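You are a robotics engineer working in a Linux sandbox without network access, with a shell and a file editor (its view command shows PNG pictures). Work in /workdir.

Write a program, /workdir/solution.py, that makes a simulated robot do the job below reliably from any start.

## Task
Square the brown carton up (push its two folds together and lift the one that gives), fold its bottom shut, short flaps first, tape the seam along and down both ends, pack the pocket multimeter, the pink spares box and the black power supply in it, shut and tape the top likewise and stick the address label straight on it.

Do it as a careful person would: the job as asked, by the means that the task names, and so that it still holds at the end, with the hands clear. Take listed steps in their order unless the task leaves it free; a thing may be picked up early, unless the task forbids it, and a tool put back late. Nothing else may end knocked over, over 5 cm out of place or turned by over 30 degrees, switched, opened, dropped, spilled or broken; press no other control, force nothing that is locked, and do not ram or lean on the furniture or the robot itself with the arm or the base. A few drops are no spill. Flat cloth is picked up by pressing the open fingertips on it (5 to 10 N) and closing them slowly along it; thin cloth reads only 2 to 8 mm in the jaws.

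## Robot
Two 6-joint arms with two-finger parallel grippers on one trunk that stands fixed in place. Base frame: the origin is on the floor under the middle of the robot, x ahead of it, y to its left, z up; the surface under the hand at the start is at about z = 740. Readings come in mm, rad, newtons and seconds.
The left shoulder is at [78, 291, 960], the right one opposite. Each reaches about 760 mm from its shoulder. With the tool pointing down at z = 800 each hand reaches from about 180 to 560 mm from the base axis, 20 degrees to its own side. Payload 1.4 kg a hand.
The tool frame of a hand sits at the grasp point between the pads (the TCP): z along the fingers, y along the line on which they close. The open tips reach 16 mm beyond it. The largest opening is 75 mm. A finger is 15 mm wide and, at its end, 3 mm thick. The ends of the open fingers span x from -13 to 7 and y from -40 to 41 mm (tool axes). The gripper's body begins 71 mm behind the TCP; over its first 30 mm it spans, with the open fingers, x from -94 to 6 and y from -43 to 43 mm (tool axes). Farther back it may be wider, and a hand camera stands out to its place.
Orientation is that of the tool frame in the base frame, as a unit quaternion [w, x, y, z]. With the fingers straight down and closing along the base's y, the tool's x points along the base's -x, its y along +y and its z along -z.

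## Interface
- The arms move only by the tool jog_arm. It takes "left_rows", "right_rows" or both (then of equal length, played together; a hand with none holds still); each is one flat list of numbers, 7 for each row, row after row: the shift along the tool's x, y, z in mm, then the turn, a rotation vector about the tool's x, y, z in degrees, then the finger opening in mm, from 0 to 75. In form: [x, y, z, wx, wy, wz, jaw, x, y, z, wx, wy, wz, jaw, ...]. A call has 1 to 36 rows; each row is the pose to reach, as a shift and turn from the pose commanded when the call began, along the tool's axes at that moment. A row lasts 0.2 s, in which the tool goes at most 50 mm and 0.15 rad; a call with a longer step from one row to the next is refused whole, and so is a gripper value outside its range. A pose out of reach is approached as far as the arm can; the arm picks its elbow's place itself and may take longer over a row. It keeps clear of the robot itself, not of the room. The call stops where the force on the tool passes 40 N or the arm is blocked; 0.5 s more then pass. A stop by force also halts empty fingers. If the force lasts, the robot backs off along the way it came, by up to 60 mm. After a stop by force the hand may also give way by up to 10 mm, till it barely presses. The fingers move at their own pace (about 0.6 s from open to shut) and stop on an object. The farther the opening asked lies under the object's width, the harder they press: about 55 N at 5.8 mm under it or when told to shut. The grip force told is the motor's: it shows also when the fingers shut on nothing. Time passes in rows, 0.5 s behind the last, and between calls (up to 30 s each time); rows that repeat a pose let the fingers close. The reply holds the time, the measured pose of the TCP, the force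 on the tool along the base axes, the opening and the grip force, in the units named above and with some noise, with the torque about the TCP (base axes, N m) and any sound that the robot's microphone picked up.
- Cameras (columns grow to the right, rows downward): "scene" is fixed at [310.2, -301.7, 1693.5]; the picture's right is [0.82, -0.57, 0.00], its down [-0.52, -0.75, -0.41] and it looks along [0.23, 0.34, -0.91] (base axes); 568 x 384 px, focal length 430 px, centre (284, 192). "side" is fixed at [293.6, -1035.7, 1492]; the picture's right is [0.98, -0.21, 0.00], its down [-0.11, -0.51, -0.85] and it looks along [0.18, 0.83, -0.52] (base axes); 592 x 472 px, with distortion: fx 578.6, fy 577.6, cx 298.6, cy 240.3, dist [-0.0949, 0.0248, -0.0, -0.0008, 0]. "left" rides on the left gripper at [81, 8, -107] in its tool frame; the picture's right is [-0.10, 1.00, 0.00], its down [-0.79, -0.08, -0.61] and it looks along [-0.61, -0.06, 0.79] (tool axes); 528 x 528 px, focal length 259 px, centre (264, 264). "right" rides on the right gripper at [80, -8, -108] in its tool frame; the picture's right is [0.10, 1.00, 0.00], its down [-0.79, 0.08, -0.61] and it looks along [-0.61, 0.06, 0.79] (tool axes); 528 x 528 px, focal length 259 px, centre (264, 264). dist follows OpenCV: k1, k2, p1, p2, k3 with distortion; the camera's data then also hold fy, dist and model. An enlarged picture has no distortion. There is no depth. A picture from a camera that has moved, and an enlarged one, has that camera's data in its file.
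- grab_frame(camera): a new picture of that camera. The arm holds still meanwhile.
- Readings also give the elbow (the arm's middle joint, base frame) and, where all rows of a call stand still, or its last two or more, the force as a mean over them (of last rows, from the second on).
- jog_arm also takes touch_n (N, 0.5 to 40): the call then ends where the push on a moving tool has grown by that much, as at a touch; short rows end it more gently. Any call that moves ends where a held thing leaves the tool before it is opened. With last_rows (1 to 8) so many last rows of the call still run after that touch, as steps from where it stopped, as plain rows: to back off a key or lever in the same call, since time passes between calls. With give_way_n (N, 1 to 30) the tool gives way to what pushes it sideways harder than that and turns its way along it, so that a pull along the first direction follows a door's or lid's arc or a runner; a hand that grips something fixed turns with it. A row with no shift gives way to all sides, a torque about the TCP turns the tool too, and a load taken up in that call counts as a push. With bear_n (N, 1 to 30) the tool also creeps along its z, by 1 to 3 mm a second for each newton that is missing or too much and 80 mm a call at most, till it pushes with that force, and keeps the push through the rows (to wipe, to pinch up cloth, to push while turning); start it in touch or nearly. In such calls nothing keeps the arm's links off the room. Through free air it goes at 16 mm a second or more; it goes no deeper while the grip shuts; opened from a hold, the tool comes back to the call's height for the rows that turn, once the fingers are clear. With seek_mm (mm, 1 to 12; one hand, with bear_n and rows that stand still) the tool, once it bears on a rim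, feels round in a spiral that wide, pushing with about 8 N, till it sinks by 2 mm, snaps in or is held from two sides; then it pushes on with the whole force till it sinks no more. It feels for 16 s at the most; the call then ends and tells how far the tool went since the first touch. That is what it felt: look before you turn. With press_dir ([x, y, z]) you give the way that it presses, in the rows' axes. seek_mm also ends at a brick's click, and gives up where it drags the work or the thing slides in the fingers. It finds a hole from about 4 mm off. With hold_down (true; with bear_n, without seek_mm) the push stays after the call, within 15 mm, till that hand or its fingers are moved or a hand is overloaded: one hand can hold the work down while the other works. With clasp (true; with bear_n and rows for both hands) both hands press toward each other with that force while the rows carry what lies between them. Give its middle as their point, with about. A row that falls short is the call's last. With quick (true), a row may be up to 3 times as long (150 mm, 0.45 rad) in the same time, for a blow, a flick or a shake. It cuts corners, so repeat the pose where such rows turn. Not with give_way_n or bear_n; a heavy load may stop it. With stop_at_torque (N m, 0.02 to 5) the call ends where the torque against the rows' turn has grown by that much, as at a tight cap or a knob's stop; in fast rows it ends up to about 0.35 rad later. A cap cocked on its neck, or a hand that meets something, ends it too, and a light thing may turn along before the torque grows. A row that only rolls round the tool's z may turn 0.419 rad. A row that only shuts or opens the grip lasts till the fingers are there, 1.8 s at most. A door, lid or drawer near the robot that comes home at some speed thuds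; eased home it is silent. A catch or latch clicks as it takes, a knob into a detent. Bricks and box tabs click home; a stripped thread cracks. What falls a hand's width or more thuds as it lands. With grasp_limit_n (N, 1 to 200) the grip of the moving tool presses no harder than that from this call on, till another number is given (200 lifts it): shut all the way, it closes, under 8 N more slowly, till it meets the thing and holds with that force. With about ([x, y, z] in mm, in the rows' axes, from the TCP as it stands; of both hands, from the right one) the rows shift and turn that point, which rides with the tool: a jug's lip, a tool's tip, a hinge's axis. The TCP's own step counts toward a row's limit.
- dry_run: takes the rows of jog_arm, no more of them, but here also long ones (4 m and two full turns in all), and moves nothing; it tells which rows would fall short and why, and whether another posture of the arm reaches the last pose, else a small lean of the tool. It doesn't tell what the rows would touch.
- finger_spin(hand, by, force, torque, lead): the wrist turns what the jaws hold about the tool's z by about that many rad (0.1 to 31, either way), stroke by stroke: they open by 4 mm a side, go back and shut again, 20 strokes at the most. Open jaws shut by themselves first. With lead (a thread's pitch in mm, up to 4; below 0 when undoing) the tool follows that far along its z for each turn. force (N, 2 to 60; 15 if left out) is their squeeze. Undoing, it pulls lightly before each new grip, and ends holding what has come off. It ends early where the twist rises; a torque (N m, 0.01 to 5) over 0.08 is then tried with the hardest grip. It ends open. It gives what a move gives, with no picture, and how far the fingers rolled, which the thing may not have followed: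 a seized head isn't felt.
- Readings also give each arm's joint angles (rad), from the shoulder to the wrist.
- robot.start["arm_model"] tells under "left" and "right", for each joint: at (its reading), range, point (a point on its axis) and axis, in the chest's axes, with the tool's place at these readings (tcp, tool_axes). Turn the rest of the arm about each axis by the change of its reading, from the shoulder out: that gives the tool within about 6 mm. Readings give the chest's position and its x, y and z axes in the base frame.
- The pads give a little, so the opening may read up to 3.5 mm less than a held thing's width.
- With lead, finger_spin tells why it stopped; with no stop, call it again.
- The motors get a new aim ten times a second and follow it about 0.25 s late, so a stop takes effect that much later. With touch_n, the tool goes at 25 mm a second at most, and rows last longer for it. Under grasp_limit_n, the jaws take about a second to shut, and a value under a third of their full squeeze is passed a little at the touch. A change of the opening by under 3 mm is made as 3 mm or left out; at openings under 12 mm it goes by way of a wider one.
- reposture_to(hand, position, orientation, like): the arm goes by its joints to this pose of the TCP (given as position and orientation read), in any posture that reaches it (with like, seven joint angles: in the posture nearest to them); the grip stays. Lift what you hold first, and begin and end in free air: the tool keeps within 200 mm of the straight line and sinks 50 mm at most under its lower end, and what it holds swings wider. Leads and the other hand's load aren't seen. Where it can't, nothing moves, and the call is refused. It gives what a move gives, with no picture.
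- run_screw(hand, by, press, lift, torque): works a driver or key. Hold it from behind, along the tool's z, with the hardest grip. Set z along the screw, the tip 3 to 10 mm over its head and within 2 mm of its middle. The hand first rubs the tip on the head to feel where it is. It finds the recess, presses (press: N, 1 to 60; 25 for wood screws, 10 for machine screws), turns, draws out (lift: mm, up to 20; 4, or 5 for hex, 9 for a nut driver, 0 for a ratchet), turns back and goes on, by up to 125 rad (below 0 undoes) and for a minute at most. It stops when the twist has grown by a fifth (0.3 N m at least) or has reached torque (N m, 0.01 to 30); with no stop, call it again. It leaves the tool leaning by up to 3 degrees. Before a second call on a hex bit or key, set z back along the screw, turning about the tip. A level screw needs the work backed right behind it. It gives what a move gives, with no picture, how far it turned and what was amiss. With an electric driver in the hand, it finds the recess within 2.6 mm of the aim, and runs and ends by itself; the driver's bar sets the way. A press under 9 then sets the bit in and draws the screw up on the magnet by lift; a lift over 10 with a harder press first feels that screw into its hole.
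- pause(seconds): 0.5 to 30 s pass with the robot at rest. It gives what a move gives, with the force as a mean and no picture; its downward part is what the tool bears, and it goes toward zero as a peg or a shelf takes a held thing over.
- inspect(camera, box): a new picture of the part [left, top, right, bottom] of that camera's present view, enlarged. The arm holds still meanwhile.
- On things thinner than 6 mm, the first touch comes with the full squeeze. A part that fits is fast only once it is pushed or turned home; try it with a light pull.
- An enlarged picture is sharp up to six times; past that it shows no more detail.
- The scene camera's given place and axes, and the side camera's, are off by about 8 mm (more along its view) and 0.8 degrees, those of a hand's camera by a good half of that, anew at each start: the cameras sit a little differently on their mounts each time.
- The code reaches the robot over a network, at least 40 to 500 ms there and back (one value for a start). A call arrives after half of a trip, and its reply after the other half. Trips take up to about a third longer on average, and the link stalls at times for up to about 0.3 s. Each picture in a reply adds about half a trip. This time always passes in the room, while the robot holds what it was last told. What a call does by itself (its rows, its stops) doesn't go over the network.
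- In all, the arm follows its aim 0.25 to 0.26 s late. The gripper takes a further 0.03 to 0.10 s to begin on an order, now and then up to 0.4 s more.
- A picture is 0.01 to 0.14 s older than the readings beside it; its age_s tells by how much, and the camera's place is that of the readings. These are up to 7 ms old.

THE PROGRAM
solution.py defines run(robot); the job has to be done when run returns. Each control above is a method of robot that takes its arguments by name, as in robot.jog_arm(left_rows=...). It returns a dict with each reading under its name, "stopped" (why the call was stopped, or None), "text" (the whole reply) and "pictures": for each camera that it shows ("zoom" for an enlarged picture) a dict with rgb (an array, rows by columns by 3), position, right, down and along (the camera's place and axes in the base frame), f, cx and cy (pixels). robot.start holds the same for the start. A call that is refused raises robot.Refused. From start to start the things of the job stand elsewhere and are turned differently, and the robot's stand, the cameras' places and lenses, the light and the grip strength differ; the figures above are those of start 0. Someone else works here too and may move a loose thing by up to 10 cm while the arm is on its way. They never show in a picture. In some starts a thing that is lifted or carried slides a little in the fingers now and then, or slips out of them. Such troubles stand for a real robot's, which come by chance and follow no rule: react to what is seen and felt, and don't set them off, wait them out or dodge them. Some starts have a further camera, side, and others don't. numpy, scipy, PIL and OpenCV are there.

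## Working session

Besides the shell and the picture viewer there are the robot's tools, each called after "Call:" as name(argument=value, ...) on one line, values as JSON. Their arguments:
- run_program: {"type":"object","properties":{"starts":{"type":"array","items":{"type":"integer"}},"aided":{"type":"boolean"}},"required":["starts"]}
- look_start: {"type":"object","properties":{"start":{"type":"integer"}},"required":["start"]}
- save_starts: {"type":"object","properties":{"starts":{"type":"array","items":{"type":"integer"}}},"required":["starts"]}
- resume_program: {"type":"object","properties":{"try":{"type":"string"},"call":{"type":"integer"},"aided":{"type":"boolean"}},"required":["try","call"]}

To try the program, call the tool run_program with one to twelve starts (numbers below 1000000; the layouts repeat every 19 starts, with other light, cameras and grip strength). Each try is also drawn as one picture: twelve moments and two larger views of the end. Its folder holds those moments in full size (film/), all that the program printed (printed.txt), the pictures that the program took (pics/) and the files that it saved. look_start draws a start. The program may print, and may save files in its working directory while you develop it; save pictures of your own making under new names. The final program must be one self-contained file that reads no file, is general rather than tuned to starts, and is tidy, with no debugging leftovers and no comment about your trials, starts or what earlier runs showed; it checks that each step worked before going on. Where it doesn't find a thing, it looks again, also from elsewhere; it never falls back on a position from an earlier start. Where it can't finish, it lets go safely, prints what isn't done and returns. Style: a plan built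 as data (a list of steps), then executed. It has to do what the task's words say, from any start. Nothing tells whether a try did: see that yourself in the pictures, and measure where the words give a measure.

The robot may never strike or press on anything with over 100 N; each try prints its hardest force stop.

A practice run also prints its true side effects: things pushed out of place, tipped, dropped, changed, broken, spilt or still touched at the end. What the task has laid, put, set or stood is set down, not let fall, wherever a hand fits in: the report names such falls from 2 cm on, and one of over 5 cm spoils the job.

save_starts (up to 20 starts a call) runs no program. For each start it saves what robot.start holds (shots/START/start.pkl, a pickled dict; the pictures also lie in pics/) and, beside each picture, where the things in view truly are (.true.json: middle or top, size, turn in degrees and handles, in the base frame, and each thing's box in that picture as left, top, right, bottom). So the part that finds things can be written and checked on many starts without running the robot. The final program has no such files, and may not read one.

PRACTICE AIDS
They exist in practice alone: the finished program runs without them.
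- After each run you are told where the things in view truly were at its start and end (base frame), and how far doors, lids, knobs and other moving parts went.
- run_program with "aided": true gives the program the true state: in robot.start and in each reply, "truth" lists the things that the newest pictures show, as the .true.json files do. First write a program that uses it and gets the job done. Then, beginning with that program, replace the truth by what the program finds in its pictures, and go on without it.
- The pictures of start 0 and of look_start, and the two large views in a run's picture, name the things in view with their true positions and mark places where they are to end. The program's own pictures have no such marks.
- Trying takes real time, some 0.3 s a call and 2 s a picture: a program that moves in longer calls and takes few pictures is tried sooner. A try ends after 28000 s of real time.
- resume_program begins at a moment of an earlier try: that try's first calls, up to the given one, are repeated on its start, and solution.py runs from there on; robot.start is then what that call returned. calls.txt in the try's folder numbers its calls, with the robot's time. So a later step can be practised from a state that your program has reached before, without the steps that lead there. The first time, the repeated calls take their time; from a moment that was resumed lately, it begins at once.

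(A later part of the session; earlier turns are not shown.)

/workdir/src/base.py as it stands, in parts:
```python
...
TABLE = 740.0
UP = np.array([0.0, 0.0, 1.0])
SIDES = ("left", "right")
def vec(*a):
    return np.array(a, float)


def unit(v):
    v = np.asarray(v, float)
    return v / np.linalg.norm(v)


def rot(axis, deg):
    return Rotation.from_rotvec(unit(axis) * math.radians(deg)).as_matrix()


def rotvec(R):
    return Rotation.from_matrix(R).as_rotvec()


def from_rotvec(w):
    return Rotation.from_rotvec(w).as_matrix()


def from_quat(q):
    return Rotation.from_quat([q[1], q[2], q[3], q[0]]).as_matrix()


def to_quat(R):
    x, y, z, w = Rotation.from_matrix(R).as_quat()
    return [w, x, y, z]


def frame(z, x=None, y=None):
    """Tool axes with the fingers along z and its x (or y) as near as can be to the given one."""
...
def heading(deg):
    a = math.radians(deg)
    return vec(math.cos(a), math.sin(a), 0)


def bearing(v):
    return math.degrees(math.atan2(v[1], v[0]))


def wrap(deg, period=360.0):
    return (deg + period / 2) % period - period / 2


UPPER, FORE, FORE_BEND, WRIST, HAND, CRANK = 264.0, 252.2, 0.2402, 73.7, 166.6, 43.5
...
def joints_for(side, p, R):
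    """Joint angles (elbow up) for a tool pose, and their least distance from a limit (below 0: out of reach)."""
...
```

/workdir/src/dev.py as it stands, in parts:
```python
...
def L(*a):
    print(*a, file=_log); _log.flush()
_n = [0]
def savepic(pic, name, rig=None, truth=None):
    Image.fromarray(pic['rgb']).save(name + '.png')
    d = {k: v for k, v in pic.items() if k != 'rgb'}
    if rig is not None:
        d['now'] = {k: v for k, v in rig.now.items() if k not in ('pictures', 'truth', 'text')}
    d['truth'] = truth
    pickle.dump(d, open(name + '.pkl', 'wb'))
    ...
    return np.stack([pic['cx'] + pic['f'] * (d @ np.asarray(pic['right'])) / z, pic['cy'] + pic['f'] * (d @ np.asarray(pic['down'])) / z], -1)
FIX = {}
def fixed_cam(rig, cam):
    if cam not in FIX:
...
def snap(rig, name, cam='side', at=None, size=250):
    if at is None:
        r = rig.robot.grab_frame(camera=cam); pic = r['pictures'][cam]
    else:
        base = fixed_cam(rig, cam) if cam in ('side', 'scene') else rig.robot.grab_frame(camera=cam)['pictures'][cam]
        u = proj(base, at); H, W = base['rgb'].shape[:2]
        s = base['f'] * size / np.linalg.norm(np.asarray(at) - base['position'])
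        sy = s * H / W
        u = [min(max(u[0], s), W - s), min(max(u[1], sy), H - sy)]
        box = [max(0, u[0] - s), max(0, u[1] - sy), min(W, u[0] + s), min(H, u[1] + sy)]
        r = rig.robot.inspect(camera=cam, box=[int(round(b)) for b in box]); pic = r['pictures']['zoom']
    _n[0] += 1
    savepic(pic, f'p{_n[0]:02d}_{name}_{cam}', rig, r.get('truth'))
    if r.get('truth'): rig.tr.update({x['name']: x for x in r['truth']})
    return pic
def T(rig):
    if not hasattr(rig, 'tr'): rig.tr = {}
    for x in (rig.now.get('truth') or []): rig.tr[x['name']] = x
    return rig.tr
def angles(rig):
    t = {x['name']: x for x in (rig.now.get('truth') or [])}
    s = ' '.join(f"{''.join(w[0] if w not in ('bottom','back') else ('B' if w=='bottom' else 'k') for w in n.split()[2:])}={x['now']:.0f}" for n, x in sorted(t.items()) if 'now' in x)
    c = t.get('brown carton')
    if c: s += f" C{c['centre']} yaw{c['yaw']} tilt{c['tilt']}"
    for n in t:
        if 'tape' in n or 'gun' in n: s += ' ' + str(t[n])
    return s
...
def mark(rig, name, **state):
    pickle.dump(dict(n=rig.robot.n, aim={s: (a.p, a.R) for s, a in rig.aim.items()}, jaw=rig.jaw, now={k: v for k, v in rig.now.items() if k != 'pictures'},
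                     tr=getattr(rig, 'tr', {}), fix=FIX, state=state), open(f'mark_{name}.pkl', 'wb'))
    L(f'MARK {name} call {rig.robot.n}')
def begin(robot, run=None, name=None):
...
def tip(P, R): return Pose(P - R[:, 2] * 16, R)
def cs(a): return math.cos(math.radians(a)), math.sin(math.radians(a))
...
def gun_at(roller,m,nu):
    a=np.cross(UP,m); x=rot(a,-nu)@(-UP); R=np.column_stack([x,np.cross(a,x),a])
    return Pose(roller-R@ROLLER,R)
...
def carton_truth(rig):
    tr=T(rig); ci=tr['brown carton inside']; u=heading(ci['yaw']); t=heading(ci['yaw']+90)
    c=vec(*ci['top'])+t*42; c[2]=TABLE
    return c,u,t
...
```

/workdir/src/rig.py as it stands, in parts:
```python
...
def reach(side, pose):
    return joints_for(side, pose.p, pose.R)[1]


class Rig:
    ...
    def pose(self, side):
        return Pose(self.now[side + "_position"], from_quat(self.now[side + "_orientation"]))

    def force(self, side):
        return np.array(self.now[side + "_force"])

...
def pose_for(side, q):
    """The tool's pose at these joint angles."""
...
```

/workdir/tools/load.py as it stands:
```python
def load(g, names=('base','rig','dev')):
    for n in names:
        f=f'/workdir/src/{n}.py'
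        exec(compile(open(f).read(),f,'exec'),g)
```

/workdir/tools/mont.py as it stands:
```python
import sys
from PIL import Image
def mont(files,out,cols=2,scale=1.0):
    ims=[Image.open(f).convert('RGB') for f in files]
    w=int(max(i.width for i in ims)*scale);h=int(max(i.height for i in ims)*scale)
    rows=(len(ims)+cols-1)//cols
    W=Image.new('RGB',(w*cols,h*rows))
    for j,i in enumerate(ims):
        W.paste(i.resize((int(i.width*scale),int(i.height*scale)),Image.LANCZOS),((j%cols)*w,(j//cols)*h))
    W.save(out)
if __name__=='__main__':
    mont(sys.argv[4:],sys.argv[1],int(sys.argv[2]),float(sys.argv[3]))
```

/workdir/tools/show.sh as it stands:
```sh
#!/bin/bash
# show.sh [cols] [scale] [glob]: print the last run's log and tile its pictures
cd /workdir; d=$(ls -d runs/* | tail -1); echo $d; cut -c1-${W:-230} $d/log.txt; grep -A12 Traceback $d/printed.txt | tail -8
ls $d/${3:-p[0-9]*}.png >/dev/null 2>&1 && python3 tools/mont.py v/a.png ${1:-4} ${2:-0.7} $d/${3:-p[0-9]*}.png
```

```bash
cd /workdir; cat >> src/dev.py <<'EOF'
def line(rig,tag,why=None,sides=SIDES):
    t={x['name']:x for x in (rig.now.get('truth') or [])}; c=t.get('brown carton',{})
    s=' '.join(f"{''.join(w[0] if w not in ('bottom','back') else ('B' if w=='bottom' else 'k') for w in n.split()[2:]).rstrip('f') or 'f'}={x['now']:.0f}" for n,x in sorted(t.items()) if 'now' in x and abs(x['now'])>0.6 and 'back wall' not in n and 'right wall' not in n)
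    L(tag,*(f"{s[0]} e{rig.pose(s).p-rig.aim[s].p} F{rig.force(s)}" for s in sides),s,'C',*(c.get(k) for k in ('centre','yaw','tilt')),(why or '')[:60],rig.now.get('sound',''))
def tp(rig,s): return rig.pose(s)@vec(0,0,16)
def radial(side,P):
    d=P-vec(60,300 if side=='left' else -300,0); d[2]=0; return unit(d)
def easy(side,P,room=0.35):
    r=radial(side,P)
    for lean in range(0,70,5):
        g=tip(P,frame(r*cs(lean)[1]-UP*cs(lean)[0],x=-r))
        if min(reach(side,g),reach(side,g+UP*100))>room: break
    return g
def drag(rig,c,u,c2,u2):
    off={'left':-70,'right':190}
    A={s:easy(s,c+u*off[s]+UP*9) for s in SIDES}
    B={s:tip(c2+u2*off[s]+UP*9,rot(UP,bearing(u2)-bearing(u))@A[s].R) for s in SIDES}
    up=lambda D,h:{s:D[s]+UP*h for s in SIDES}
    rig.go({**up(A,110),'left_jaw':0,'right_jaw':0},up(A,20)); w=rig.go(up(A,-5),{'rows':2},speed=40); line(rig,'press',w)
    w=rig.go(up(B,-5),{'rows':2},speed=60); line(rig,'drag',w); rig.go(up(B,100))
EOF
cat > solution.py <<'EOF'
import sys; sys.path.insert(0,'/workdir/tools')
from load import load; load(globals())
def run(robot):
    rig,S=begin(robot); c,u,t=carton_truth(rig)
    drag(rig,c,u,vec(400,-135,TABLE),heading(-88)); c,u,t=carton_truth(rig)
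    cl,sl=cs(35)
    R={'left':frame(u*sl-UP*cl,x=-t),'right':frame(-u*sl-UP*cl,x=-t)}
    P={'left':c-u*124,'right':c+u*276}
    def K(P,**k): return {**{s:tip(P[s],R[s]) for s in SIDES},**k}
    L([reach(s,tip(P[s],R[s])) for s in SIDES])
    rig.go(K({s:P[s]+UP*100 for s in SIDES},left_jaw=0,right_jaw=0),K({s:P[s]+UP*25 for s in SIDES}))
    w=rig.go(K({s:P[s]-UP*2 for s in SIDES}),{'rows':2},speed=30); line(rig,'down',w)
    z0={s:tp(rig,s)[2] for s in SIDES}; L(z0)
    P['left'][2]=z0['left']-3; P['right'][2]=z0['right']+5.5
    rig.go(K({'left':P['left'],'right':P['right']+UP*5}),K(P),{'rows':2},speed=30); line(rig,'set'); L(tp(rig,'right')[2]-z0['right'])
    P['right'][2]+=5.5-(tp(rig,'right')[2]-z0['right'])
    for s in SIDES: snap(rig,'set',s)
    d=lambda: L('   dist',np.linalg.norm(tp(rig,'right')-tp(rig,'left')).round(1),vec(*(tp(rig,s)[2]-z0[s] for s in SIDES)))
    for dd in (20,15,15):
        P['right']-=u*dd
        w=rig.go(K(P),{'rows':2},speed=40); line(rig,f'in',w); d()
    for dl,dr,h in ((10,0,15),(10,10,20),(10,10,20),(0,5,20)):
        P['left']+=u*dl; P['right']+=UP*h-u*dr
        w=rig.go(K(P),{'rows':2},speed=40); line(rig,f'up',w); d()
    snap(rig,'up','side',c+u*75,280)
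    for s in SIDES: snap(rig,'up',s)
    mark(rig,'given',c=c,u=u,t=t,R=R,P=P,z0=z0)
EOF
```

```text
(no output)
```

Call:
run_program(starts=[10], aided=true)

```text
start 10: the program ran to its end; ended at 29 s after 19 calls; force stops 0; side effects: ship carton is still touched; picture: runs/016_start10/film.png
truly, at the start (base frame, mm): brown carton middle [430.0, -145.0, 742.0], turned -79.0 degrees; pocket multimeter middle [382.0, 202.0, 754.0], turned -12.0 degrees; brown carton inside top [389.0, -154.0, 818.0], turned -79.0 degrees; pink spares box middle [331.0, 70.0, 754.0], turned -5.0 degrees; black power supply middle [424.0, 75.0, 755.0], turned 140.0 degrees; address label middle [557.0, 225.0, 815.0], turned -106.0 degrees; brown carton left bottom flap middle [343.0, -127.0, 748.0], turned to 0.0 degrees (shut 90.0, open 0.0); brown carton front bottom flap middle [346.0, -162.0, 742.0], turned to 0.0 degrees (shut 90.0, open 0.0); brown carton left wall middle [423.0, -111.0, 748.0], turned to 2.0 degrees (shut 90.0, open 0.0); brown carton left top flap middle [504.0, -95.0, 748.0], turned to 0.0 degrees (shut 90.0, open 0.0); brown carton front top flap middle [515.0, -129.0, 742.0], turned to 0.0 degrees (shut 90.0, open 0.0); brown carton back bottom flap middle [374.0, -309.0, 751.0], turned to 0.0 degrees (shut 90.0, open 0.0); brown carton back wall middle [459.0, -293.0, 751.0], turned to 178.0 degrees (shut 90.0, open 0.0); label feeder middle [582.0, 218.0, 777.0], turned -106.0 degrees; brown carton right bottom flap middle [385.0, -343.0, 744.0], turned to -0.0 degrees (shut 90.0, open 0.0); brown carton right wall middle [466.0, -327.0, 744.0], turned to 2.0 degrees (shut 90.0, open 0.0)
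truly, at the end (base frame, mm): brown carton middle [423.0, -140.0, 742.0], turned -81.0 degrees; pocket multimeter middle [382.0, 202.0, 754.0], turned -12.0 degrees; brown carton inside top [382.0, -147.0, 818.0], turned -81.0 degrees; pink spares box middle [331.0, 70.0, 754.0], turned -5.0 degrees; black power supply middle [424.0, 75.0, 755.0], turned 140.0 degrees; address label middle [557.0, 225.0, 815.0], turned -106.0 degrees; brown carton left wall middle [418.0, -106.0, 748.0], turned to 2.0 degrees (shut 90.0, open 0.0); brown carton right wall middle [453.0, -323.0, 744.0], turned to 2.0 degrees (shut 90.0, open 0.0); brown carton back wall middle [447.0, -288.0, 751.0], turned to 178.0 degrees (shut 90.0, open 0.0); brown carton left top flap middle [499.0, -93.0, 748.0], turned to 0.0 degrees (shut 90.0, open 0.0); brown carton right bottom flap middle [372.0, -336.0, 744.0], turned to -0.0 degrees (shut 90.0, open 0.0); brown carton left bottom flap middle [336.0, -119.0, 748.0], turned to 0.0 degrees (shut 90.0, open 0.0); brown carton right top flap middle [534.0, -310.0, 744.0], turned to -0.0 degrees (shut 90.0, open 0.0); blue tape gun middle [484.0, -487.0, 769.0], turned 32.0 degrees; brown carton back bottom flap middle [362.0, -302.0, 751.0], turned to 0.0 degrees (shut 90.0, open 0.0); brown carton back top flap middle [533.0, -275.0, 751.0], turned to 0.0 degrees (shut 90.0, open 0.0)
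truly, parts that move: brown carton left bottom flap turns from 90 (shut) to 0 (open) degrees: 0 at the start, 0 to 0 on the way, 0 at the end; brown carton front bottom flap turns from 90 (shut) to 0 (open) degrees: 0 at the start, 0 to 0 on the way, 0 at the end; brown carton left wall turns from 90 (shut) to 0 (open) degrees: 2 at the start, 2 to 2 on the way, 2 at the end; brown carton left top flap turns from 90 (shut) to 0 (open) degrees: 0 at the start, 0 to 0 on the way, 0 at the end; brown carton front top flap turns from 90 (shut) to 0 (open) degrees: 0 at the start, 0 to 0 on the way, 0 at the end; brown carton back bottom flap turns from 90 (shut) to 0 (open) degrees: 0 at the start, 0 to 0 on the way, 0 at the end; brown carton back wall turns from 90 (shut) to 0 (open) degrees: 178 at the start, 178 to 178 on the way, 178 at the end; brown carton right bottom flap turns from 90 (shut) to 0 (open) degrees: -0 at the start, -0 to -0 on the way, -0 at the end
```

```bash
cd /workdir; W=300 tools/show.sh 5 0.6
```

```text
runs/016_start10
press l e[-0.3  0.9  7.7] F[-4.2  3.5 10.8] r e[-0.2 -0.6  6.6] F[-1.6 -0.3 12.5] lw=2 C [430.0, -145.0, 742.0] -79.0 0  
drag l e[ 14.2 -10.    8.3] F[ 4.2 -1.1  6.6] r e[39.3 -5.8  3. ] F[ 6.3 -1.3 11. ] lw=2 C [427.0, -144.0, 742.0] -81.0 0  
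[np.float64(1.0613112402102562), np.float64(-0.0888189606722638)]
down l e[-0.3 -2.   3.1] F[-1.7  0.9  3.3] r e[-13.4  23.4  40.9] F[ 2.7 -6.2 30.3] lw=2 C [426.0, -143.0, 742.0] -82.0 0  
{'left': np.float64(741.148226231097), 'right': np.float64(780.2959107613282)}
set l e[0. 0. 0.] F[-0.9  1.1  3.5] r e[0. 0. 0.] F[ 2.3 -6.8 30.3] lw=2 C [426.0, -143.0, 742.0] -82.0 0  
0.017773167139694124
in l e[-0.7 -2.   2.4] F[-1.7  1.3  5.8] r e[-8.8  5.3 -7.8] F[-4.7 -2.7 24.6] lw=2 C [425.0, -141.0, 742.0] -82.0 0  
   dist 373.8 [-0.4  3.3]
in l e[-0.7 -2.   2.4] F[-0.4  1.4  4.1] r e[-15.4  -3.5 -12.3] F[-2.  -6.5 26.7] lw=2 C [425.0, -141.0, 742.0] -82.0 0  
   dist 366.9 [-0.4 -1.6]
in l e[-0.7 -2.1  2.4] F[-1.1  1.4  4.4] r e[-12.8  -8.2 -17.2] F[-2.8 -4.9 25.9] lw=2 C [422.0, -138.0, 742.0] -80.0 0  
   dist 356.5 [-0.4 -6.7]
up l e[-3.6  4.9  2.4] F[-3.1 11.  11. ] r e[-12.6  -7.3 -31.5] F[-0.8 -1.2  9.5] lw=2 C [422.0, -137.0, 742.0] -80.0 0  
   dist 353.5 [-0.6 -6.1]
up l e[-3.9  8.8  2.4] F[-1.8 11.3 13. ] r e[  3.4 -14.4 -48.7] F[ 2.7 -1.5 -0.7] lw=2 C [422.0, -137.0, 742.0] -80.0 0  
   dist 347.9 [-0.7 -3.8]
up l e[-3.9 12.4  2.5] F[-2.3 14.9 17.2] r e[  2.3 -13.  -50.6] F[ 2.4 -2.1 -0.1] lw=2 C [423.0, -140.0, 742.0] -81.0 0  
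   dist 332.8 [-0.7 14.3]
up l e[-3.8 11.9  2.5] F[-2.  14.5 17.8] r e[  0.3 -10.8 -52.3] F[ 0.9  0.3 -2. ] lw=2 C [423.0, -140.0, 742.0] -81.0 0  
   dist 328.5 [-0.7 32.5]
MARK given call 19
```

View /workdir/v/a.png

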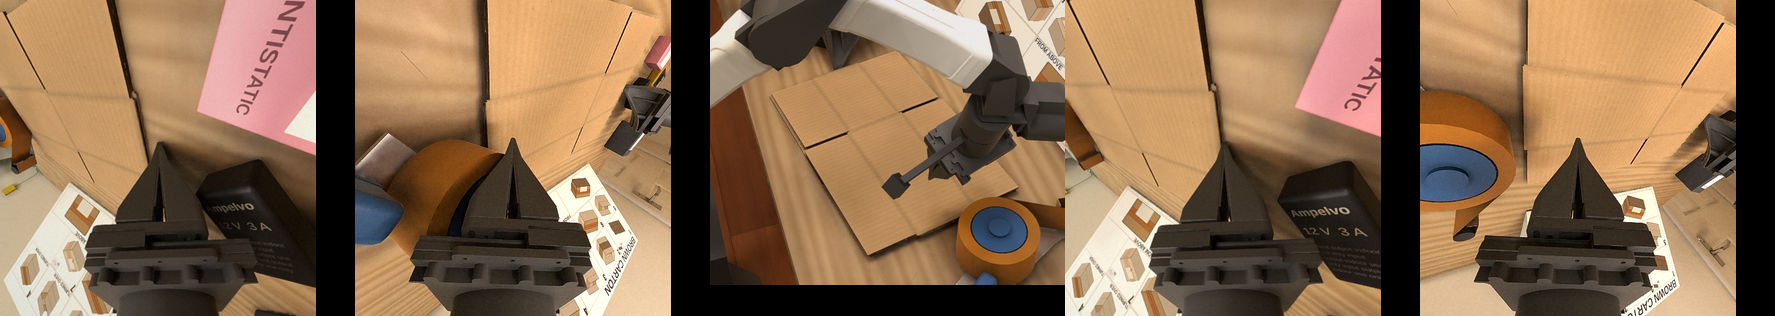

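```bash
cd /workdir; cat >> src/rig.py <<'EOF'


def jacobian(side, q):
    """Shift (mm) and turn (rad) of the tool for a radian of each joint."""
    at, columns = pose_for(side, q), []
    for k in range(6):
        near = pose_for(side, q + np.eye(6)[k] * 1e-4)
        columns.append(np.concatenate([near.p - at.p, rotvec(near.R @ at.R.T)]) / 1e-4)
    return np.column_stack(columns)
EOF
cat > /tmp/t.py <<'EOF'
exec(open('/workdir/tools/off.py').read()); np.set_printoptions(precision=3)
for f in sorted(glob.glob('/workdir/runs/*/mark_*.pkl')):
    m=pickle.load(open(f,'rb')); n=m['now']
    for s in SIDES:
        qa=joints_for(s,*m['aim'][s])[0]; qm=joints_for(s,np.array(n[s+'_position']),from_quat(n[s+'_orientation']))[0]
        W=np.r_[np.array(n[s+'_force'])/1000,n[s+'_wrist_torque']]
        tau=jacobian(s,qm).T@W
        print(f[14:].split('/')[0][:3],s[0],'dq',(qm-qa)*1000,'tau',tau.round(2))
EOF
python3 /tmp/t.py | sed 's/  */ /g' | tail -26
```

```text
007 l dq [-4.631 -5.648 -0.878 24.5 0.262 -5.765] tau [-0.79 -0.86 0.95 0.94 -0.3 -0.1 ]
007 r dq [ -7.969 -11.728 -8.187 -15.178 70.671 -24.072] tau [-2.63 -4.12 -2.1 0.55 0.94 -0.16]
007 l dq [-4.64 -4.454 -3.227 26.855 -1.546 -5.826] tau [-1.09 -1.68 0.05 0.51 -0.31 -0.04]
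007 r dq [-0.447 6.754 -1.412 0.106 0.567 -2.108] tau [-0.21 0.08 -0.36 -0.36 0.11 -0.02]
008 l dq [ -4.574 4.855 -20.023 42.202 -4.388 -5.286] tau [-2.02 -1.88 0.85 1.12 -0.32 -0.17]
008 r dq [ -3.499 -8.148 2.941 -19.312 20.857 -11.61 ] tau [-1.98 -1.61 -1.81 -0.69 0.61 -0.19]
008 l dq [-19.097 -6.253 -16.466 132.279 16.79 -16.259] tau [-8.48 -6.56 -0.68 1.55 0.37 -0.27]
008 r dq [ -34.058 -20.054 -15.004 -293.852 339.281 -154.004] tau [-10.77 -5.06 -6.7 -3.18 4.73 -1.43]
009 l dq [-5.267 -4.056 0.008 19.428 3.298 3.657] tau [-1.84 -1.35 -0.12 0.37 0.18 -0.04]
009 r dq [ -9.028 2.184 -8.761 -95.988 94.059 -39.779] tau [-3.57 -1.29 -2.59 -1.65 1.56 -0.49]
010 l dq [-5.994 -3.922 -0.331 22.952 5.629 8.036] tau [-2.18 -1.35 -0.56 0.01 -0.03 0.17]
010 r dq [ -6.255 -7.9 -9.635 12.877 -40.815 9.659] tau [-1.54 -3.59 -3.38 -0.2 -0.45 0.07]
012 l dq [ -5.798 5.862 -10.974 5.471 1.997 -3.791] tau [ 0.04 -0.1 -0.16 -0.06 -0.04 0.03]
012 r dq [ -3.424 11.655 -1.121 65.583 -11.759 28.217] tau [-0.01 1.43 1.41 0.63 -0.09 0.24]
013 l dq [ -2.27 -17.086 2.726 11.909 -29.249 -1.929] tau [-0.83 -4.75 -1.97 0.31 -0.54 0.03]
013 r dq [ 2.025 6.61 -0.98 53.785 -8.478 23.217] tau [-0.25 1.63 2.24 0.97 -0.07 0.29]
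013 l dq [ -2.133 -16.394 0.688 14.683 -27.845 -2.208] tau [-1.08 -4.54 -2.16 -0. -0.36 0.01]
013 r dq [ 2.111 -6.405 -4.073 1.321 6.355 -21.746] tau [-0.3 -0.07 0.17 0.03 0.18 -0.18]
013 l dq [ -1.871 -18.899 5.477 10.891 -26.371 -1.92 ] tau [-1.01 -3.99 -1.68 0.23 -0.35 0.04]
013 r dq [-1.343 -9.803 -4.128 1.713 -1.808 4.903] tau [-0.1 -0.62 -0.74 -0.37 0.03 0.05]
015 l dq [0. 0. 0. 0. 0. 0.] tau [ 0.19 0.38 0.76 0.43 -0.09 -0.08]
015 r dq [0. 0. 0. 0. 0. 0.] tau [-0.35 -0.68 -1.11 -0.93 -0.06 -0.08]
016 l dq [-17.236 -13.71 0.603 65.704 -2.959 -12.125] tau [-4.47 -6.04 -0.84 1.09 -0.32 -0.06]
016 r dq [ 20.931 -57.09 251.749 -297.227 111.551 -30.081] tau [ 0.17 0.6 0.06 -0.38 -0.02 -0.06]
```

```bash
cd /workdir; cat > src/rig.py <<'EOF'
class Trouble(Exception):
    """A step did not work out."""


class Pose:
    def __init__(self, p, R=np.eye(3)):
        self.p, self.R = np.array(p, float), np.array(R, float)

    def __matmul__(self, other):
        if isinstance(other, Pose):
            return Pose(self.p + self.R @ other.p, self.R @ other.R)
        return np.asarray(other, float) @ self.R.T + self.p

    def __add__(self, shift):
        return Pose(self.p + shift, self.R)

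    def inv(self):
        return Pose(-self.R.T @ self.p, self.R.T)

    def toward(self, other, t):
        return Pose(self.p + (other.p - self.p) * t, self.R @ from_rotvec(rotvec(self.R.T @ other.R) * t))

    def turned(self, axis, deg, about=None):
        about = self.p if about is None else about
        Q = rot(axis, deg)
        return Pose(about + Q @ (self.p - about), Q @ self.R)

    def gap(self, other):
        """Distance (mm) and angle (degrees) to another pose."""
        return norm(other.p - self.p), math.degrees(norm(rotvec(self.R.T @ other.R)))


TIP = Pose((3, 0, 16))
SPRINGS = vec(330, 280, 250, 11.5, 14, 10)


def pose_for(side, q):
    """The pose of the TCP at these joint angles."""
    s = 1.0 if side == "left" else -1.0
    r, n = heading(math.degrees(-s * q[0])), heading(math.degrees(-s * q[0]) + 90)
    fore, pitch, yaw = q[1] + q[2] - FORE_BEND, q[1] + q[2] + q[3], s * (q[4] - math.pi / 2)
    link = r * math.sin(pitch) + UP * math.cos(pitch)
    w = (vec(60, 300 * s, 960) + r * (20 + UPPER * math.sin(q[1]) + FORE * math.sin(fore))
         + UP * (UPPER * math.cos(q[1]) + FORE * math.cos(fore)) + link * WRIST)
    z = link * math.cos(yaw) + n * math.sin(yaw)
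    x0 = cross(n, link)
    x = x0 * math.cos(q[5]) - s * cross(z, x0) * math.sin(q[5])
    return Pose(w + z * HAND + x * CRANK, np.column_stack([x, cross(z, x), z]))


def joints(side, pose, tool=TIP):
    tcp = pose @ tool.inv()
    return joints_for(side, tcp.p, tcp.R)[0]


def reach(side, pose, tool=TIP):
    tcp = pose @ tool.inv()
    return joints_for(side, tcp.p, tcp.R)[1]


def jacobian(side, q, tool=TIP):
    """Shift (m) and turn (rad) of the working point for a radian of each joint."""
    at, columns = pose_for(side, q) @ tool, []
    for k in range(6):
        near = pose_for(side, q + np.eye(6)[k] * 1e-4) @ tool
        D = near.R @ at.R.T
        columns.append(vec(*(near.p - at.p) / 1000, D[2, 1], D[0, 2], D[1, 0]) / 1e-4)
    return np.column_stack(columns)


def by_joints(side, a, b, tool=TIP, n=8):
    """Poses from a to b along a straight line in the joints."""
    qa, qb = joints(side, a, tool), joints(side, b, tool)
    return [pose_for(side, qa + (qb - qa) * k / n) @ tool for k in range(1, n)] + [b]


class Hand:
    """One arm: its working point (tool), where that is to be (goal) and what it is to exert there (push)."""

    def __init__(self, side, rig):
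        self.side, self.rig = side, rig
        self.tool, self.load = TIP, None
        self.aim = self.tcp
        self.goal, self.push, self.bias = self.pose, np.zeros(3), np.zeros(6)
        self.jaw = float(np.clip(self.width, 0, 75))

    @property
    def tcp(self):
        return Pose(self.rig.now[self.side + "_position"], from_quat(self.rig.now[self.side + "_orientation"]))

    @property
    def pose(self):
        return self.tcp @ self.tool

    @property
    def width(self):
        return self.rig.now[self.side + "_grip_width"]

    @property
    def force(self):
        return np.array(self.rig.now[self.side + "_force"])

    @property
    def miss(self):
        return self.pose.p - self.goal.p

    def use(self, tool, load=None):
        """Work with another point of the hand; load is the weight (N) it carries and its place from that point."""
        self.goal = self.goal @ self.tool.inv() @ tool
        self.tool, self.load, self.bias = tool, load, np.zeros(6)

    def reach(self, pose):
        return reach(self.side, pose, self.tool)

    def command(self, goal, push):
        """The TCP pose to ask for, so that the springy joints leave the working point at goal."""
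        wrench = self.bias + vec(*push, 0, 0, 0)
        if self.load:
            lift = UP * self.load[0]
            wrench = wrench + vec(*lift, *cross(goal.R @ self.load[1] / 1000, lift))
        if not wrench.any():
            return goal @ self.tool.inv()
        q = joints(self.side, goal, self.tool)
        return pose_for(self.side, q + jacobian(self.side, q, self.tool).T @ wrench / SPRINGS)

    def felt(self):
        """The force and torque that the joints' springs exert at the working point, less the load."""
        q = joints(self.side, self.pose, self.tool)
        twist = SPRINGS * (joints(self.side, self.aim @ self.tool, self.tool) - q)
        wrench = np.linalg.solve(jacobian(self.side, q, self.tool).T, twist)
        if self.load:
            lift = UP * self.load[0]
            wrench -= vec(*lift, *cross(self.pose.R @ self.load[1] / 1000, lift))
        return wrench

    def trim(self, *held, gain=0.9):
        """Correct for what the hand missed its goal by, except along the directions in which something holds it."""
        for n in held:
            self.goal = self.goal + n * (n @ self.miss)
        q = joints(self.side, self.goal, self.tool)
        J = jacobian(self.side, q, self.tool)
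        slip = vec(*-self.miss / 1000, *rotvec(self.goal.R @ self.pose.R.T))
        free = np.eye(6) - sum(np.outer(vec(*n, 0, 0, 0), vec(*n, 0, 0, 0)) for n in held)
        give = free @ (J / SPRINGS) @ J.T @ free
        self.bias = self.bias + gain * np.linalg.solve(give + np.eye(6) * 1e-5, free @ slip)


class Rig:
    """The robot, moved by poses in the base frame."""

    def __init__(self, robot):
        self.robot, self.now = robot, robot.start
        self.left, self.right = Hand("left", self), Hand("right", self)
        self.hands = {"left": self.left, "right": self.right}

    def go(self, *keys, speed=200.0, turn=40.0, rest=2, **options):
        """Move through keys ({side: pose, side_push: force, side_jaw: opening}); returns why it stopped, or None."""
        hands = [h for s, h in self.hands.items() if any(k.startswith(s) for key in keys for k in key)]
        rows = {h.side: [] for h in hands}
        last = {h.side: h.aim for h in hands}
        for key in keys:
            ends = {h.side: (key.get(h.side, h.goal), key.get(h.side + "_push", h.push)) for h in hands}
            gaps = [h.goal.gap(ends[h.side][0]) for h in hands]
            parts = max([1] + [math.ceil(max(d / 120, a / 25)) for d, a in gaps])
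            for k in range(1, parts + 1):
                aims = {h.side: h.command(h.goal.toward(ends[h.side][0], k / parts),
                                          h.push + (ends[h.side][1] - h.push) * k / parts) for h in hands}
                step, swing = min(48.0, key.get("speed", speed) * 0.2), min(8.2, key.get("turn", turn) * 0.2)
                n = max([key.get("rows", 1)] + [math.ceil(max(d / step, a / swing) - 1e-6)
                                                for d, a in (last[s].gap(aims[s]) for s in aims)])
                for h in hands:
                    jaw = key.get(h.side + "_jaw", h.jaw)
                    rows[h.side] += [(last[h.side].toward(aims[h.side], (i + 1) / n), jaw) for i in range(n)]
                last = aims
            for h in hands:
                h.goal, h.push = ends[h.side]
                h.jaw = key.get(h.side + "_jaw", h.jaw)
        return self.play({s: r + r[-1:] * rest for s, r in rows.items()}, **options)

    def play(self, rows, **options):
        for first in range(0, max(len(r) for r in rows.values()), 36):
            args = {}
            for s, r in rows.items():
                back, flat = self.hands[s].aim.inv(), []
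                for pose, jaw in r[first:first + 36]:
                    step = back @ pose
                    flat += [*step.p, *np.degrees(rotvec(step.R)), np.clip(jaw, 0, 75)]
                args[s + "_rows"] = [round(float(x), 4) for x in flat]
            self.now = self.robot.jog_arm(**args, **options)
            why = self.now["stopped"] or ("out of reach" if "out of reach" in self.now["text"] else None)
            for s, r in rows.items():
                hand = self.hands[s]
                hand.aim = hand.tcp if why else r[first:first + 36][-1][0]
                if why:
                    hand.goal, hand.push, hand.bias = hand.pose, np.zeros(3), np.zeros(6)
            if why:
                return why
        return None

    def sync(self, side, goal):
        """Go to a pose in free air by the joints, which also makes the commanded pose known exactly."""
        hand = self.hands[side]
        hand.goal, hand.push, hand.bias = goal, np.zeros(3), np.zeros(6)
        hand.aim = hand.command(goal, hand.push)
        self.now = self.robot.reposture_to(hand=side, position=hand.aim.p.tolist(), orientation=to_quat(hand.aim.R))

    def grip(self, side, opening, **options):
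        return self.go({side + "_jaw": opening}, rest=1, **options)

    def pause(self, seconds=0.5):
        self.now = self.robot.pause(seconds=seconds)
EOF
python3 - <<'EOF'
s=open('/workdir/src/base.py').read()
s=s.replace('''def unit(v):
    v = np.asarray(v, float)
    return v / np.linalg.norm(v)
''','''def norm(v):
    return math.sqrt(np.dot(v, v))


def unit(v):
    return np.asarray(v, float) / norm(v)


def cross(a, b):
    return vec(a[1] * b[2] - a[2] * b[1], a[2] * b[0] - a[0] * b[2], a[0] * b[1] - a[1] * b[0])


def cos(deg):
    return math.cos(math.radians(deg))


def sin(deg):
    return math.sin(math.radians(deg))
''').replace('np.cross','cross').replace("return [w, x, y, z]","return [float(w), float(x), float(y), float(z)]")
open('/workdir/src/base.py','w').write(s)
d=open('/workdir/src/dev.py').read()
head=d[:d.index('def angles(rig)')]
open('/workdir/src/dev.py','w').write(head+'''CALLS = []
class Counted:
    def __init__(self, robot, n=0):
        self._r, self.n = robot, n
        self.start, self.Refused = robot.start, robot.Refused
    def __getattr__(self, name):
        f = getattr(self._r, name)
        def call(**k):
            self.n += 1
            r = f(**k)
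            for x in (r.get('truth') or []): TR[x['name']] = x
            if r.get('stopped') or 'out of reach' in r.get('text', ''): L('   !! call', self.n, r.get('stopped'), [l for l in r['text'].splitlines() if 'reach' in l][:1])
            if r.get('sound'): L('   sound', self.n, r['sound'])
            return r
        return call
def pk(o):
    return ('P', o.p, o.R) if isinstance(o, Pose) else {k: pk(v) for k, v in o.items()} if isinstance(o, dict) else [pk(v) for v in o] if isinstance(o, list) else ('O', type(o).__name__, pk({k: v for k, v in o.__dict__.items() if k not in ('rig', 'robot')})) if type(o).__name__ in globals() and hasattr(o, '__dict__') and not isinstance(o, np.ndarray) else o
def unpk(o):
    if isinstance(o, tuple) and len(o) == 3 and isinstance(o[0], str) and o[0] == 'P': return Pose(o[1], o[2])
    if isinstance(o, tuple) and len(o) == 3 and isinstance(o[0], str) and o[0] == 'O':
        x = globals()[o[1]].__new__(globals()[o[1]]); x.__dict__.update(unpk(o[2])); return x
    return {k: unpk(v) for k, v in o.items()} if isinstance(o, dict) else [unpk(v) for v in o] if isinstance(o, list) else o
def mark(rig, name, **state):
    pickle.dump(dict(n=rig.robot.n, hands=pk(rig.hands), now={k: v for k, v in rig.now.items() if k != 'pictures'}, tr=TR, fix=FIX, state=pk(state)), open(f'mark_{name}.pkl', 'wb'))
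    L(f'MARK {name} call {rig.robot.n}')
def begin(robot, run=None, name=None):
    if run is None:
        rig = Rig(Counted(robot)); TR.update({x['name']: x for x in robot.start.get('truth') or []})
        for c in ('side', 'scene'):
            if c in robot.start['pictures']: FIX[c] = robot.start['pictures'][c]
        return rig, {}
    import glob
    m = pickle.load(open(glob.glob(f'/workdir/runs/{run}*/mark_{name}.pkl')[0], 'rb'))
    rig = Rig.__new__(Rig); rig.robot = Counted(robot, m['n']); rig.now = m['now']
    rig.hands = unpk(m['hands']); rig.left, rig.right = rig.hands['left'], rig.hands['right']
    for h in rig.hands.values(): h.rig = rig
    TR.update(m['tr']); FIX.update(m['fix'])
    return rig, unpk(m['state'])
def flaps():
    return ' '.join(f"{''.join(w[0] if w not in ('bottom','back') else ('B' if w=='bottom' else 'k') for w in n.split()[2:4])}={x['now']:.0f}" for n,x in sorted(TR.items()) if 'now' in x and abs(x['now'])>0.6 and 'back wall' not in n and 'right wall' not in n)
def line(rig, tag, sides=SIDES):
    c = TR.get('brown carton', {})
    for s in sides:
        h = rig.hands[s]; CALLS.append((s, h.aim.p, h.aim.R, h.tcp.p, h.tcp.R, rig.now.get(s + '_mean force', rig.now[s + '_force']), rig.now[s + '_wrist_torque']))
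    pickle.dump(CALLS, open('springs.pkl', 'wb'))
    L(tag, *(f"{s[0]} m{rig.hands[s].miss} f{rig.hands[s].felt()[:3]}" for s in sides), flaps(), 'C', *(c.get(k) for k in ('centre', 'yaw', 'tilt')))
def carton_truth():
    ci=TR['brown carton inside']; u=heading(ci['yaw']); t=heading(ci['yaw']+90)
    c=vec(*ci['top'])+t*42; c[2]=TABLE
    return c,u,t
def radial(side,P):
    d=P-vec(60,300 if side=='left' else -300,0); d[2]=0; return unit(d)
def easy(side,P,room=0.35):
    r=radial(side,P)
    for lean in range(0,70,5):
        g=Pose(P,frame(r*sin(lean)-UP*cos(lean),x=-r))
        if min(reach(side,g),reach(side,g+UP*100))>room: break
    return g
ROLLER=vec(105,-61,0)
def gun_grip(alpha,flip,gx=-85,gz=0):
    return Pose((gx,-25,gz),frame((sin(alpha),0,-cos(alpha)),x=vec(cos(alpha),0,sin(alpha))*flip))
def roller_at(P,m,nu):
    a=cross(UP,m); x=rot(a,-nu)@(-UP)
    return Pose(P,np.column_stack([x,cross(a,x),a]))
''')
s=open('/workdir/src/dev.py').read()
s=s.replace("FIX = {}\n","FIX = {}; TR = {}\n").replace("    if r.get('truth'): rig.tr.update({x['name']: x for x in r['truth']})\n","").replace('''def T(rig):
    if not hasattr(rig, 'tr'): rig.tr = {}
    for x in (rig.now.get('truth') or []): rig.tr[x['name']] = x
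    return rig.tr
''','').replace("savepic(pic, f'p{_n[0]:02d}_{name}_{cam}', rig, r.get('truth'))","savepic(pic, f'p{_n[0]:02d}_{name}_{cam}', rig, list(TR.values()))")
open('/workdir/src/dev.py','w').write(s)
EOF
cat > solution.py <<'EOF'
import sys; sys.path.insert(0,'/workdir/tools')
from load import load; load(globals())
def drag(rig,c,u,c2,u2):
    off={'left':-70,'right':190}
    A={s:easy(s,c+u*off[s]+UP*9) for s in SIDES}
    up=lambda D,h:{s:D[s]+UP*h for s in SIDES}
    rig.go({**up(A,100),'left_jaw':0,'right_jaw':0},up(A,20)); line(rig,'over')
    rig.go(up(A,-5),speed=40); line(rig,'touch')
    z={s:rig.hands[s].pose.p[2] for s in SIDES}
    for k in (0,.5,1,1,1):
        uk=heading(bearing(u)+k*wrap(bearing(u2)-bearing(u))); ck=c+(c2-c)*k
        B={s:Pose((*(ck+uk*off[s])[:2],rig.hands[s].pose.p[2]),A[s].R) for s in SIDES}
        rig.go({**B,'left_push':-UP*4,'right_push':-UP*4},speed=60); line(rig,'drag')
        if k:
            for h in rig.hands.values(): h.trim(UP)
    for h in rig.hands.values(): h.bias*=0
    rig.go({'left_push':0*UP,'right_push':0*UP},up(B,100)); line(rig,'off')
def run(robot):
    rig,S=begin(robot); c,u,t=carton_truth()
    for s in SIDES: rig.sync(s,rig.hands[s].goal); L(rig.now['text'][:200].replace('\n',' '))
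    line(rig,'sync')
    drag(rig,c,u,vec(400,-130,TABLE),heading(-90)); c,u,t=carton_truth()
    mark(rig,'dragged')
EOF
```

```text
(no output)
```

Call:
run_program(starts=[10], aided=true)

```text
start 10: the program ran to its end; ended at 16 s after 10 calls; force stops 0; side effects: none; picture: runs/017_start10/film.png
truly, at the start (base frame, mm): brown carton middle [430.0, -145.0, 742.0], turned -79.0 degrees; pocket multimeter middle [382.0, 202.0, 754.0], turned -12.0 degrees; brown carton inside top [389.0, -154.0, 818.0], turned -79.0 degrees; pink spares box middle [331.0, 70.0, 754.0], turned -5.0 degrees; black power supply middle [424.0, 75.0, 755.0], turned 140.0 degrees; address label middle [557.0, 225.0, 815.0], turned -106.0 degrees; brown carton left bottom flap middle [343.0, -127.0, 748.0], turned to 0.0 degrees (shut 90.0, open 0.0); brown carton front bottom flap middle [346.0, -162.0, 742.0], turned to 0.0 degrees (shut 90.0, open 0.0); brown carton left wall middle [423.0, -111.0, 748.0], turned to 2.0 degrees (shut 90.0, open 0.0); brown carton left top flap middle [504.0, -95.0, 748.0], turned to 0.0 degrees (shut 90.0, open 0.0); brown carton front top flap middle [515.0, -129.0, 742.0], turned to 0.0 degrees (shut 90.0, open 0.0); brown carton back bottom flap middle [374.0, -309.0, 751.0], turned to 0.0 degrees (shut 90.0, open 0.0); brown carton back wall middle [459.0, -293.0, 751.0], turned to 178.0 degrees (shut 90.0, open 0.0); label feeder middle [582.0, 218.0, 777.0], turned -106.0 degrees; brown carton right bottom flap middle [385.0, -343.0, 744.0], turned to -0.0 degrees (shut 90.0, open 0.0); brown carton right wall middle [466.0, -327.0, 744.0], turned to 2.0 degrees (shut 90.0, open 0.0)
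truly, at the end (base frame, mm): brown carton middle [402.0, -131.0, 742.0], turned -89.0 degrees; pocket multimeter middle [382.0, 202.0, 754.0], turned -12.0 degrees; brown carton inside top [360.0, -132.0, 818.0], turned -89.0 degrees; pink spares box middle [331.0, 70.0, 754.0], turned -5.0 degrees; black power supply middle [424.0, 75.0, 755.0], turned 140.0 degrees; address label middle [557.0, 225.0, 815.0], turned -106.0 degrees; brown carton right wall middle [404.0, -317.0, 744.0], turned to 2.0 degrees (shut 90.0, open 0.0); brown carton back wall middle [404.0, -281.0, 751.0], turned to 178.0 degrees (shut 90.0, open 0.0); brown carton left wall middle [402.0, -96.0, 748.0], turned to 2.0 degrees (shut 90.0, open 0.0); brown carton right bottom flap middle [322.0, -317.0, 744.0], turned to -0.0 degrees (shut 90.0, open 0.0); brown carton left bottom flap middle [320.0, -97.0, 748.0], turned to 0.0 degrees (shut 90.0, open 0.0); brown carton back bottom flap middle [317.0, -282.0, 751.0], turned to 0.0 degrees (shut 90.0, open 0.0); brown carton left top flap middle [484.0, -95.0, 748.0], turned to 0.0 degrees (shut 90.0, open 0.0); brown carton back top flap middle [490.0, -280.0, 751.0], turned to 0.0 degrees (shut 90.0, open 0.0); brown carton front bottom flap middle [316.0, -132.0, 742.0], turned to 0.0 degrees (shut 90.0, open 0.0); brown carton front top flap middle [489.0, -131.0, 742.0], turned to 0.0 degrees (shut 90.0, open 0.0)
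truly, parts that move: brown carton left bottom flap turns from 90 (shut) to 0 (open) degrees: 0 at the start, 0 to 0 on the way, 0 at the end; brown carton front bottom flap turns from 90 (shut) to 0 (open) degrees: 0 at the start, 0 to 0 on the way, 0 at the end; brown carton left wall turns from 90 (shut) to 0 (open) degrees: 2 at the start, 2 to 2 on the way, 2 at the end; brown carton left top flap turns from 90 (shut) to 0 (open) degrees: 0 at the start, 0 to 0 on the way, 0 at the end; brown carton front top flap turns from 90 (shut) to 0 (open) degrees: 0 at the start, 0 to 0 on the way, 0 at the end; brown carton back bottom flap turns from 90 (shut) to 0 (open) degrees: 0 at the start, 0 to 0 on the way, 0 at the end; brown carton back wall turns from 90 (shut) to 0 (open) degrees: 178 at the start, 178 to 178 on the way, 178 at the end; brown carton right bottom flap turns from 90 (shut) to 0 (open) degrees: -0 at the start, -0 to -0 on the way, -0 at the end
```

```bash
cd /workdir; W=300 tools/show.sh 5 0.6; cat $(ls -d runs/* | tail -1)/calls.txt | cut -c1-100 | head -5
```

```text
runs/017_start10
clock: 0.8 left_position: [311.0, 123.0, 955.7] left_orientation: [0.002, 0.001, 1.0, 0.0] left_force: [-1.0, 0.3, -0.2] left_wrist_torque: [0.01, 0.01, 0.01] left_grip_width: 75.1 left_finger_force: 
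clock: 1.7 left_position: [311.0, 123.0, 955.8] left_orientation: [0.002, 0.001, 1.0, 0.0] left_force: [-0.5, -0.1, -0.4] left_wrist_torque: [0.02, -0.02, -0.04] left_grip_width: 75.1 left_finger_forc
sync l m[ 0.  -0.1  0.1] f[-0.7  0.7 -0.6] r m[0. 0. 0.] f[-0.  0. -0.] lw=2 C [430.0, -145.0, 742.0] -79.0 0
over l m[1.1 1.5 1.2] f[-5.4  3.2 -1.8] r m[ 0.6 -1.3  2.1] f[-21.4   2.7  -2.9] lw=2 C [430.0, -145.0, 742.0] -79.0 0
touch l m[0.4 1.  7. ] f[ 3.6 -3.7 -8.1] r m[-0.4 -1.   6.9] f[-6.8  1.1 -8.2] lw=2 C [430.0, -145.0, 742.0] -79.0 0
drag l m[0.3 1.1 0.5] f[-2.5  2.5 -4.8] r m[-0.  -1.   0.5] f[ 9.2 -0.2 -4.9] lw=2 C [430.0, -145.0, 742.0] -79.0 0
drag l m[ 6.1 -5.3  1. ] f[-8.7  8.8 -2.5] r m[20.4 -3.9 -1.3] f[ 5.5  1.3 -3.8] lw=2 C [426.0, -144.0, 742.0] -80.0 0
drag l m[ 2.4 -1.8 -0.1] f[-0.7  0.3 -2.8] r m[ 9.7 -1.7  0.1] f[-10.3   2.2  -4.1] lw=2 C [408.0, -133.0, 742.0] -87.0 0
drag l m[-0.8  0.  -0.8] f[-1.2  3.1 -3.1] r m[-4.1  0.3  1.2] f[ 2.8  0.7 -6.5] lw=2 C [403.0, -131.0, 742.0] -89.0 0
drag l m[ 0.4  1.2 -0.2] f[-3.6  2.3 -3.9] r m[-4.2  0.   0.4] f[-5.5  0.8 -3.4] lw=2 C [402.0, -131.0, 742.0] -89.0 0
off l m[ 0.   1.  -1.1] f[  9.8 -12.2   4.5] r m[-0.9 -0.2 -2. ] f[ 2.3 -2.3  3.6] lw=2 C [402.0, -131.0, 742.0] -89.0 0
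MARK dragged call 10
1 0.8 s reposture_to
2 1.7 s reposture_to
3 5.0 s jog_arm
4 6.9 s jog_arm
5 8.2 s jog_arm
```

```bash
cd /workdir; sed -i 's/f{rig.hands\[s\].felt()\[:3\]}/F{np.array(rig.now.get(s+"_mean force",rig.now[s+"_force"]))}/; s/f"{s\[0\]} m{rig.hands\[s\].miss} F{\(.*\)}" for s in sides/f"""{s[0]} m{rig.hands[s].miss} F{\1}""" for s in sides/' src/dev.py; grep -n 'def line' -A6 src/dev.py | tail -2; cat > solution.py <<'EOF'
import sys; sys.path.insert(0,'/workdir/tools')
from load import load; load(globals())
def run(robot):
    rig,S=begin(robot,'017','dragged'); c,u,t=carton_truth(); l,r=rig.left,rig.right
    R={'left':frame(u*sin(35)-UP*cos(35),x=-t),'right':frame(-u*sin(35)-UP*cos(35),x=-t)}
    P={'left':c-u*124,'right':c+u*276}
    G={s:Pose(P[s],R[s]) for s in SIDES}; up=lambda D,h:{s:D[s]+UP*h for s in SIDES}
    L([reach(s,G[s]) for s in SIDES])
    rig.go(up(G,90),up(G,25)); rig.go(up(G,-3),speed=30); line(rig,'down')
    z0={s:rig.hands[s].pose.p[2] for s in SIDES}; L(z0)
    lv=lambda g,z:Pose((*g.p[:2],z),g.R)
    rig.go({'left':lv(G['left'],z0['left']),'left_push':-UP*3,'right':lv(G['right'],z0['right']+10)},{'right':lv(G['right'],z0['right']+5.5)},speed=30); line(rig,'set')
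    d=lambda: L('   dist',round(norm(r.pose.p-l.pose.p),1),vec(*(rig.hands[s].pose.p[2]-z0[s] for s in SIDES)))
    rig.go({'right':r.goal-u*0 if 0 else r.goal+(-u*26)},speed=30); line(rig,'in'); d()
    rig.go({'right_push':-u*6,'left_push':u*5-UP*3},speed=40); line(rig,'in'); d()
    for h in (l,r): h.goal=Pose(h.pose.p,h.goal.R)
    A0,B0=l.goal.p,r.goal.p; span=norm(B0-A0)
    def folds(th,be):
        f=lambda th,be:(u*220*(1-cos(be))+UP*220*sin(be),u*(220+150*cos(th-be))+UP*150*sin(th-be))
        (a,b),(a0,b0)=f(th,be),f(2,0)
        return A0+a-a0,B0+b-b0
    def to(th,be,F,down=0):
        a,b=folds(th,be); n=unit(b-a)
        rig.go({'left':Pose(a,R['left']),'right':Pose(b,R['right']),'left_push':n*F-UP*down,'right_push':-n*F},speed=70); line(rig,f'th{th} be{be} F{F}')
        L('    want',round(norm(b-a),1),'got',round(norm(r.pose.p-l.pose.p),1))
    to(2,0,12,3); to(12,0,14,3); to(22,0,18,3); to(35,0,18,3)
    snap(rig,'up','side',c+u*75,280)
    mark(rig,'given',c=c,u=u,t=t,R=R,A0=A0,B0=B0,z0=z0)
    for th,be,F in ((50,0,15),(65,0,12),(80,0,10),(95,10,9),(110,25,8),(125,40,8),(137,52,8)):
        to(th,be,F)
        if th in (80,137): snap(rig,'bend','side',c+UP*100,300)
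    mark(rig,'bent',c=c,u=u,t=t,R=R,A0=A0,B0=B0,z0=z0)
    for th,be,F in ((125,37,6),(110,20,3),(95,5,1),(90,0,0)): to(th,be,F)
    rig.go({'left':l.goal+(-u*10+UP*30),'right':r.goal+(u*30+UP*10)}); line(rig,'free'); snap(rig,'free','side',c+UP*100,300)
    rig.pause(5); line(rig,'later')
    mark(rig,'square')
EOF
```

```text
84-    L(tag, *(f"""{s[0]} m{rig.hands[s].miss} F{np.array(rig.now.get(s+"_mean force",rig.now[s+"_force"]))}""" for s in sides), flaps(), 'C', *(c.get(k) for k in ('centre', 'yaw', 'tilt')))
85-def carton_truth():
```

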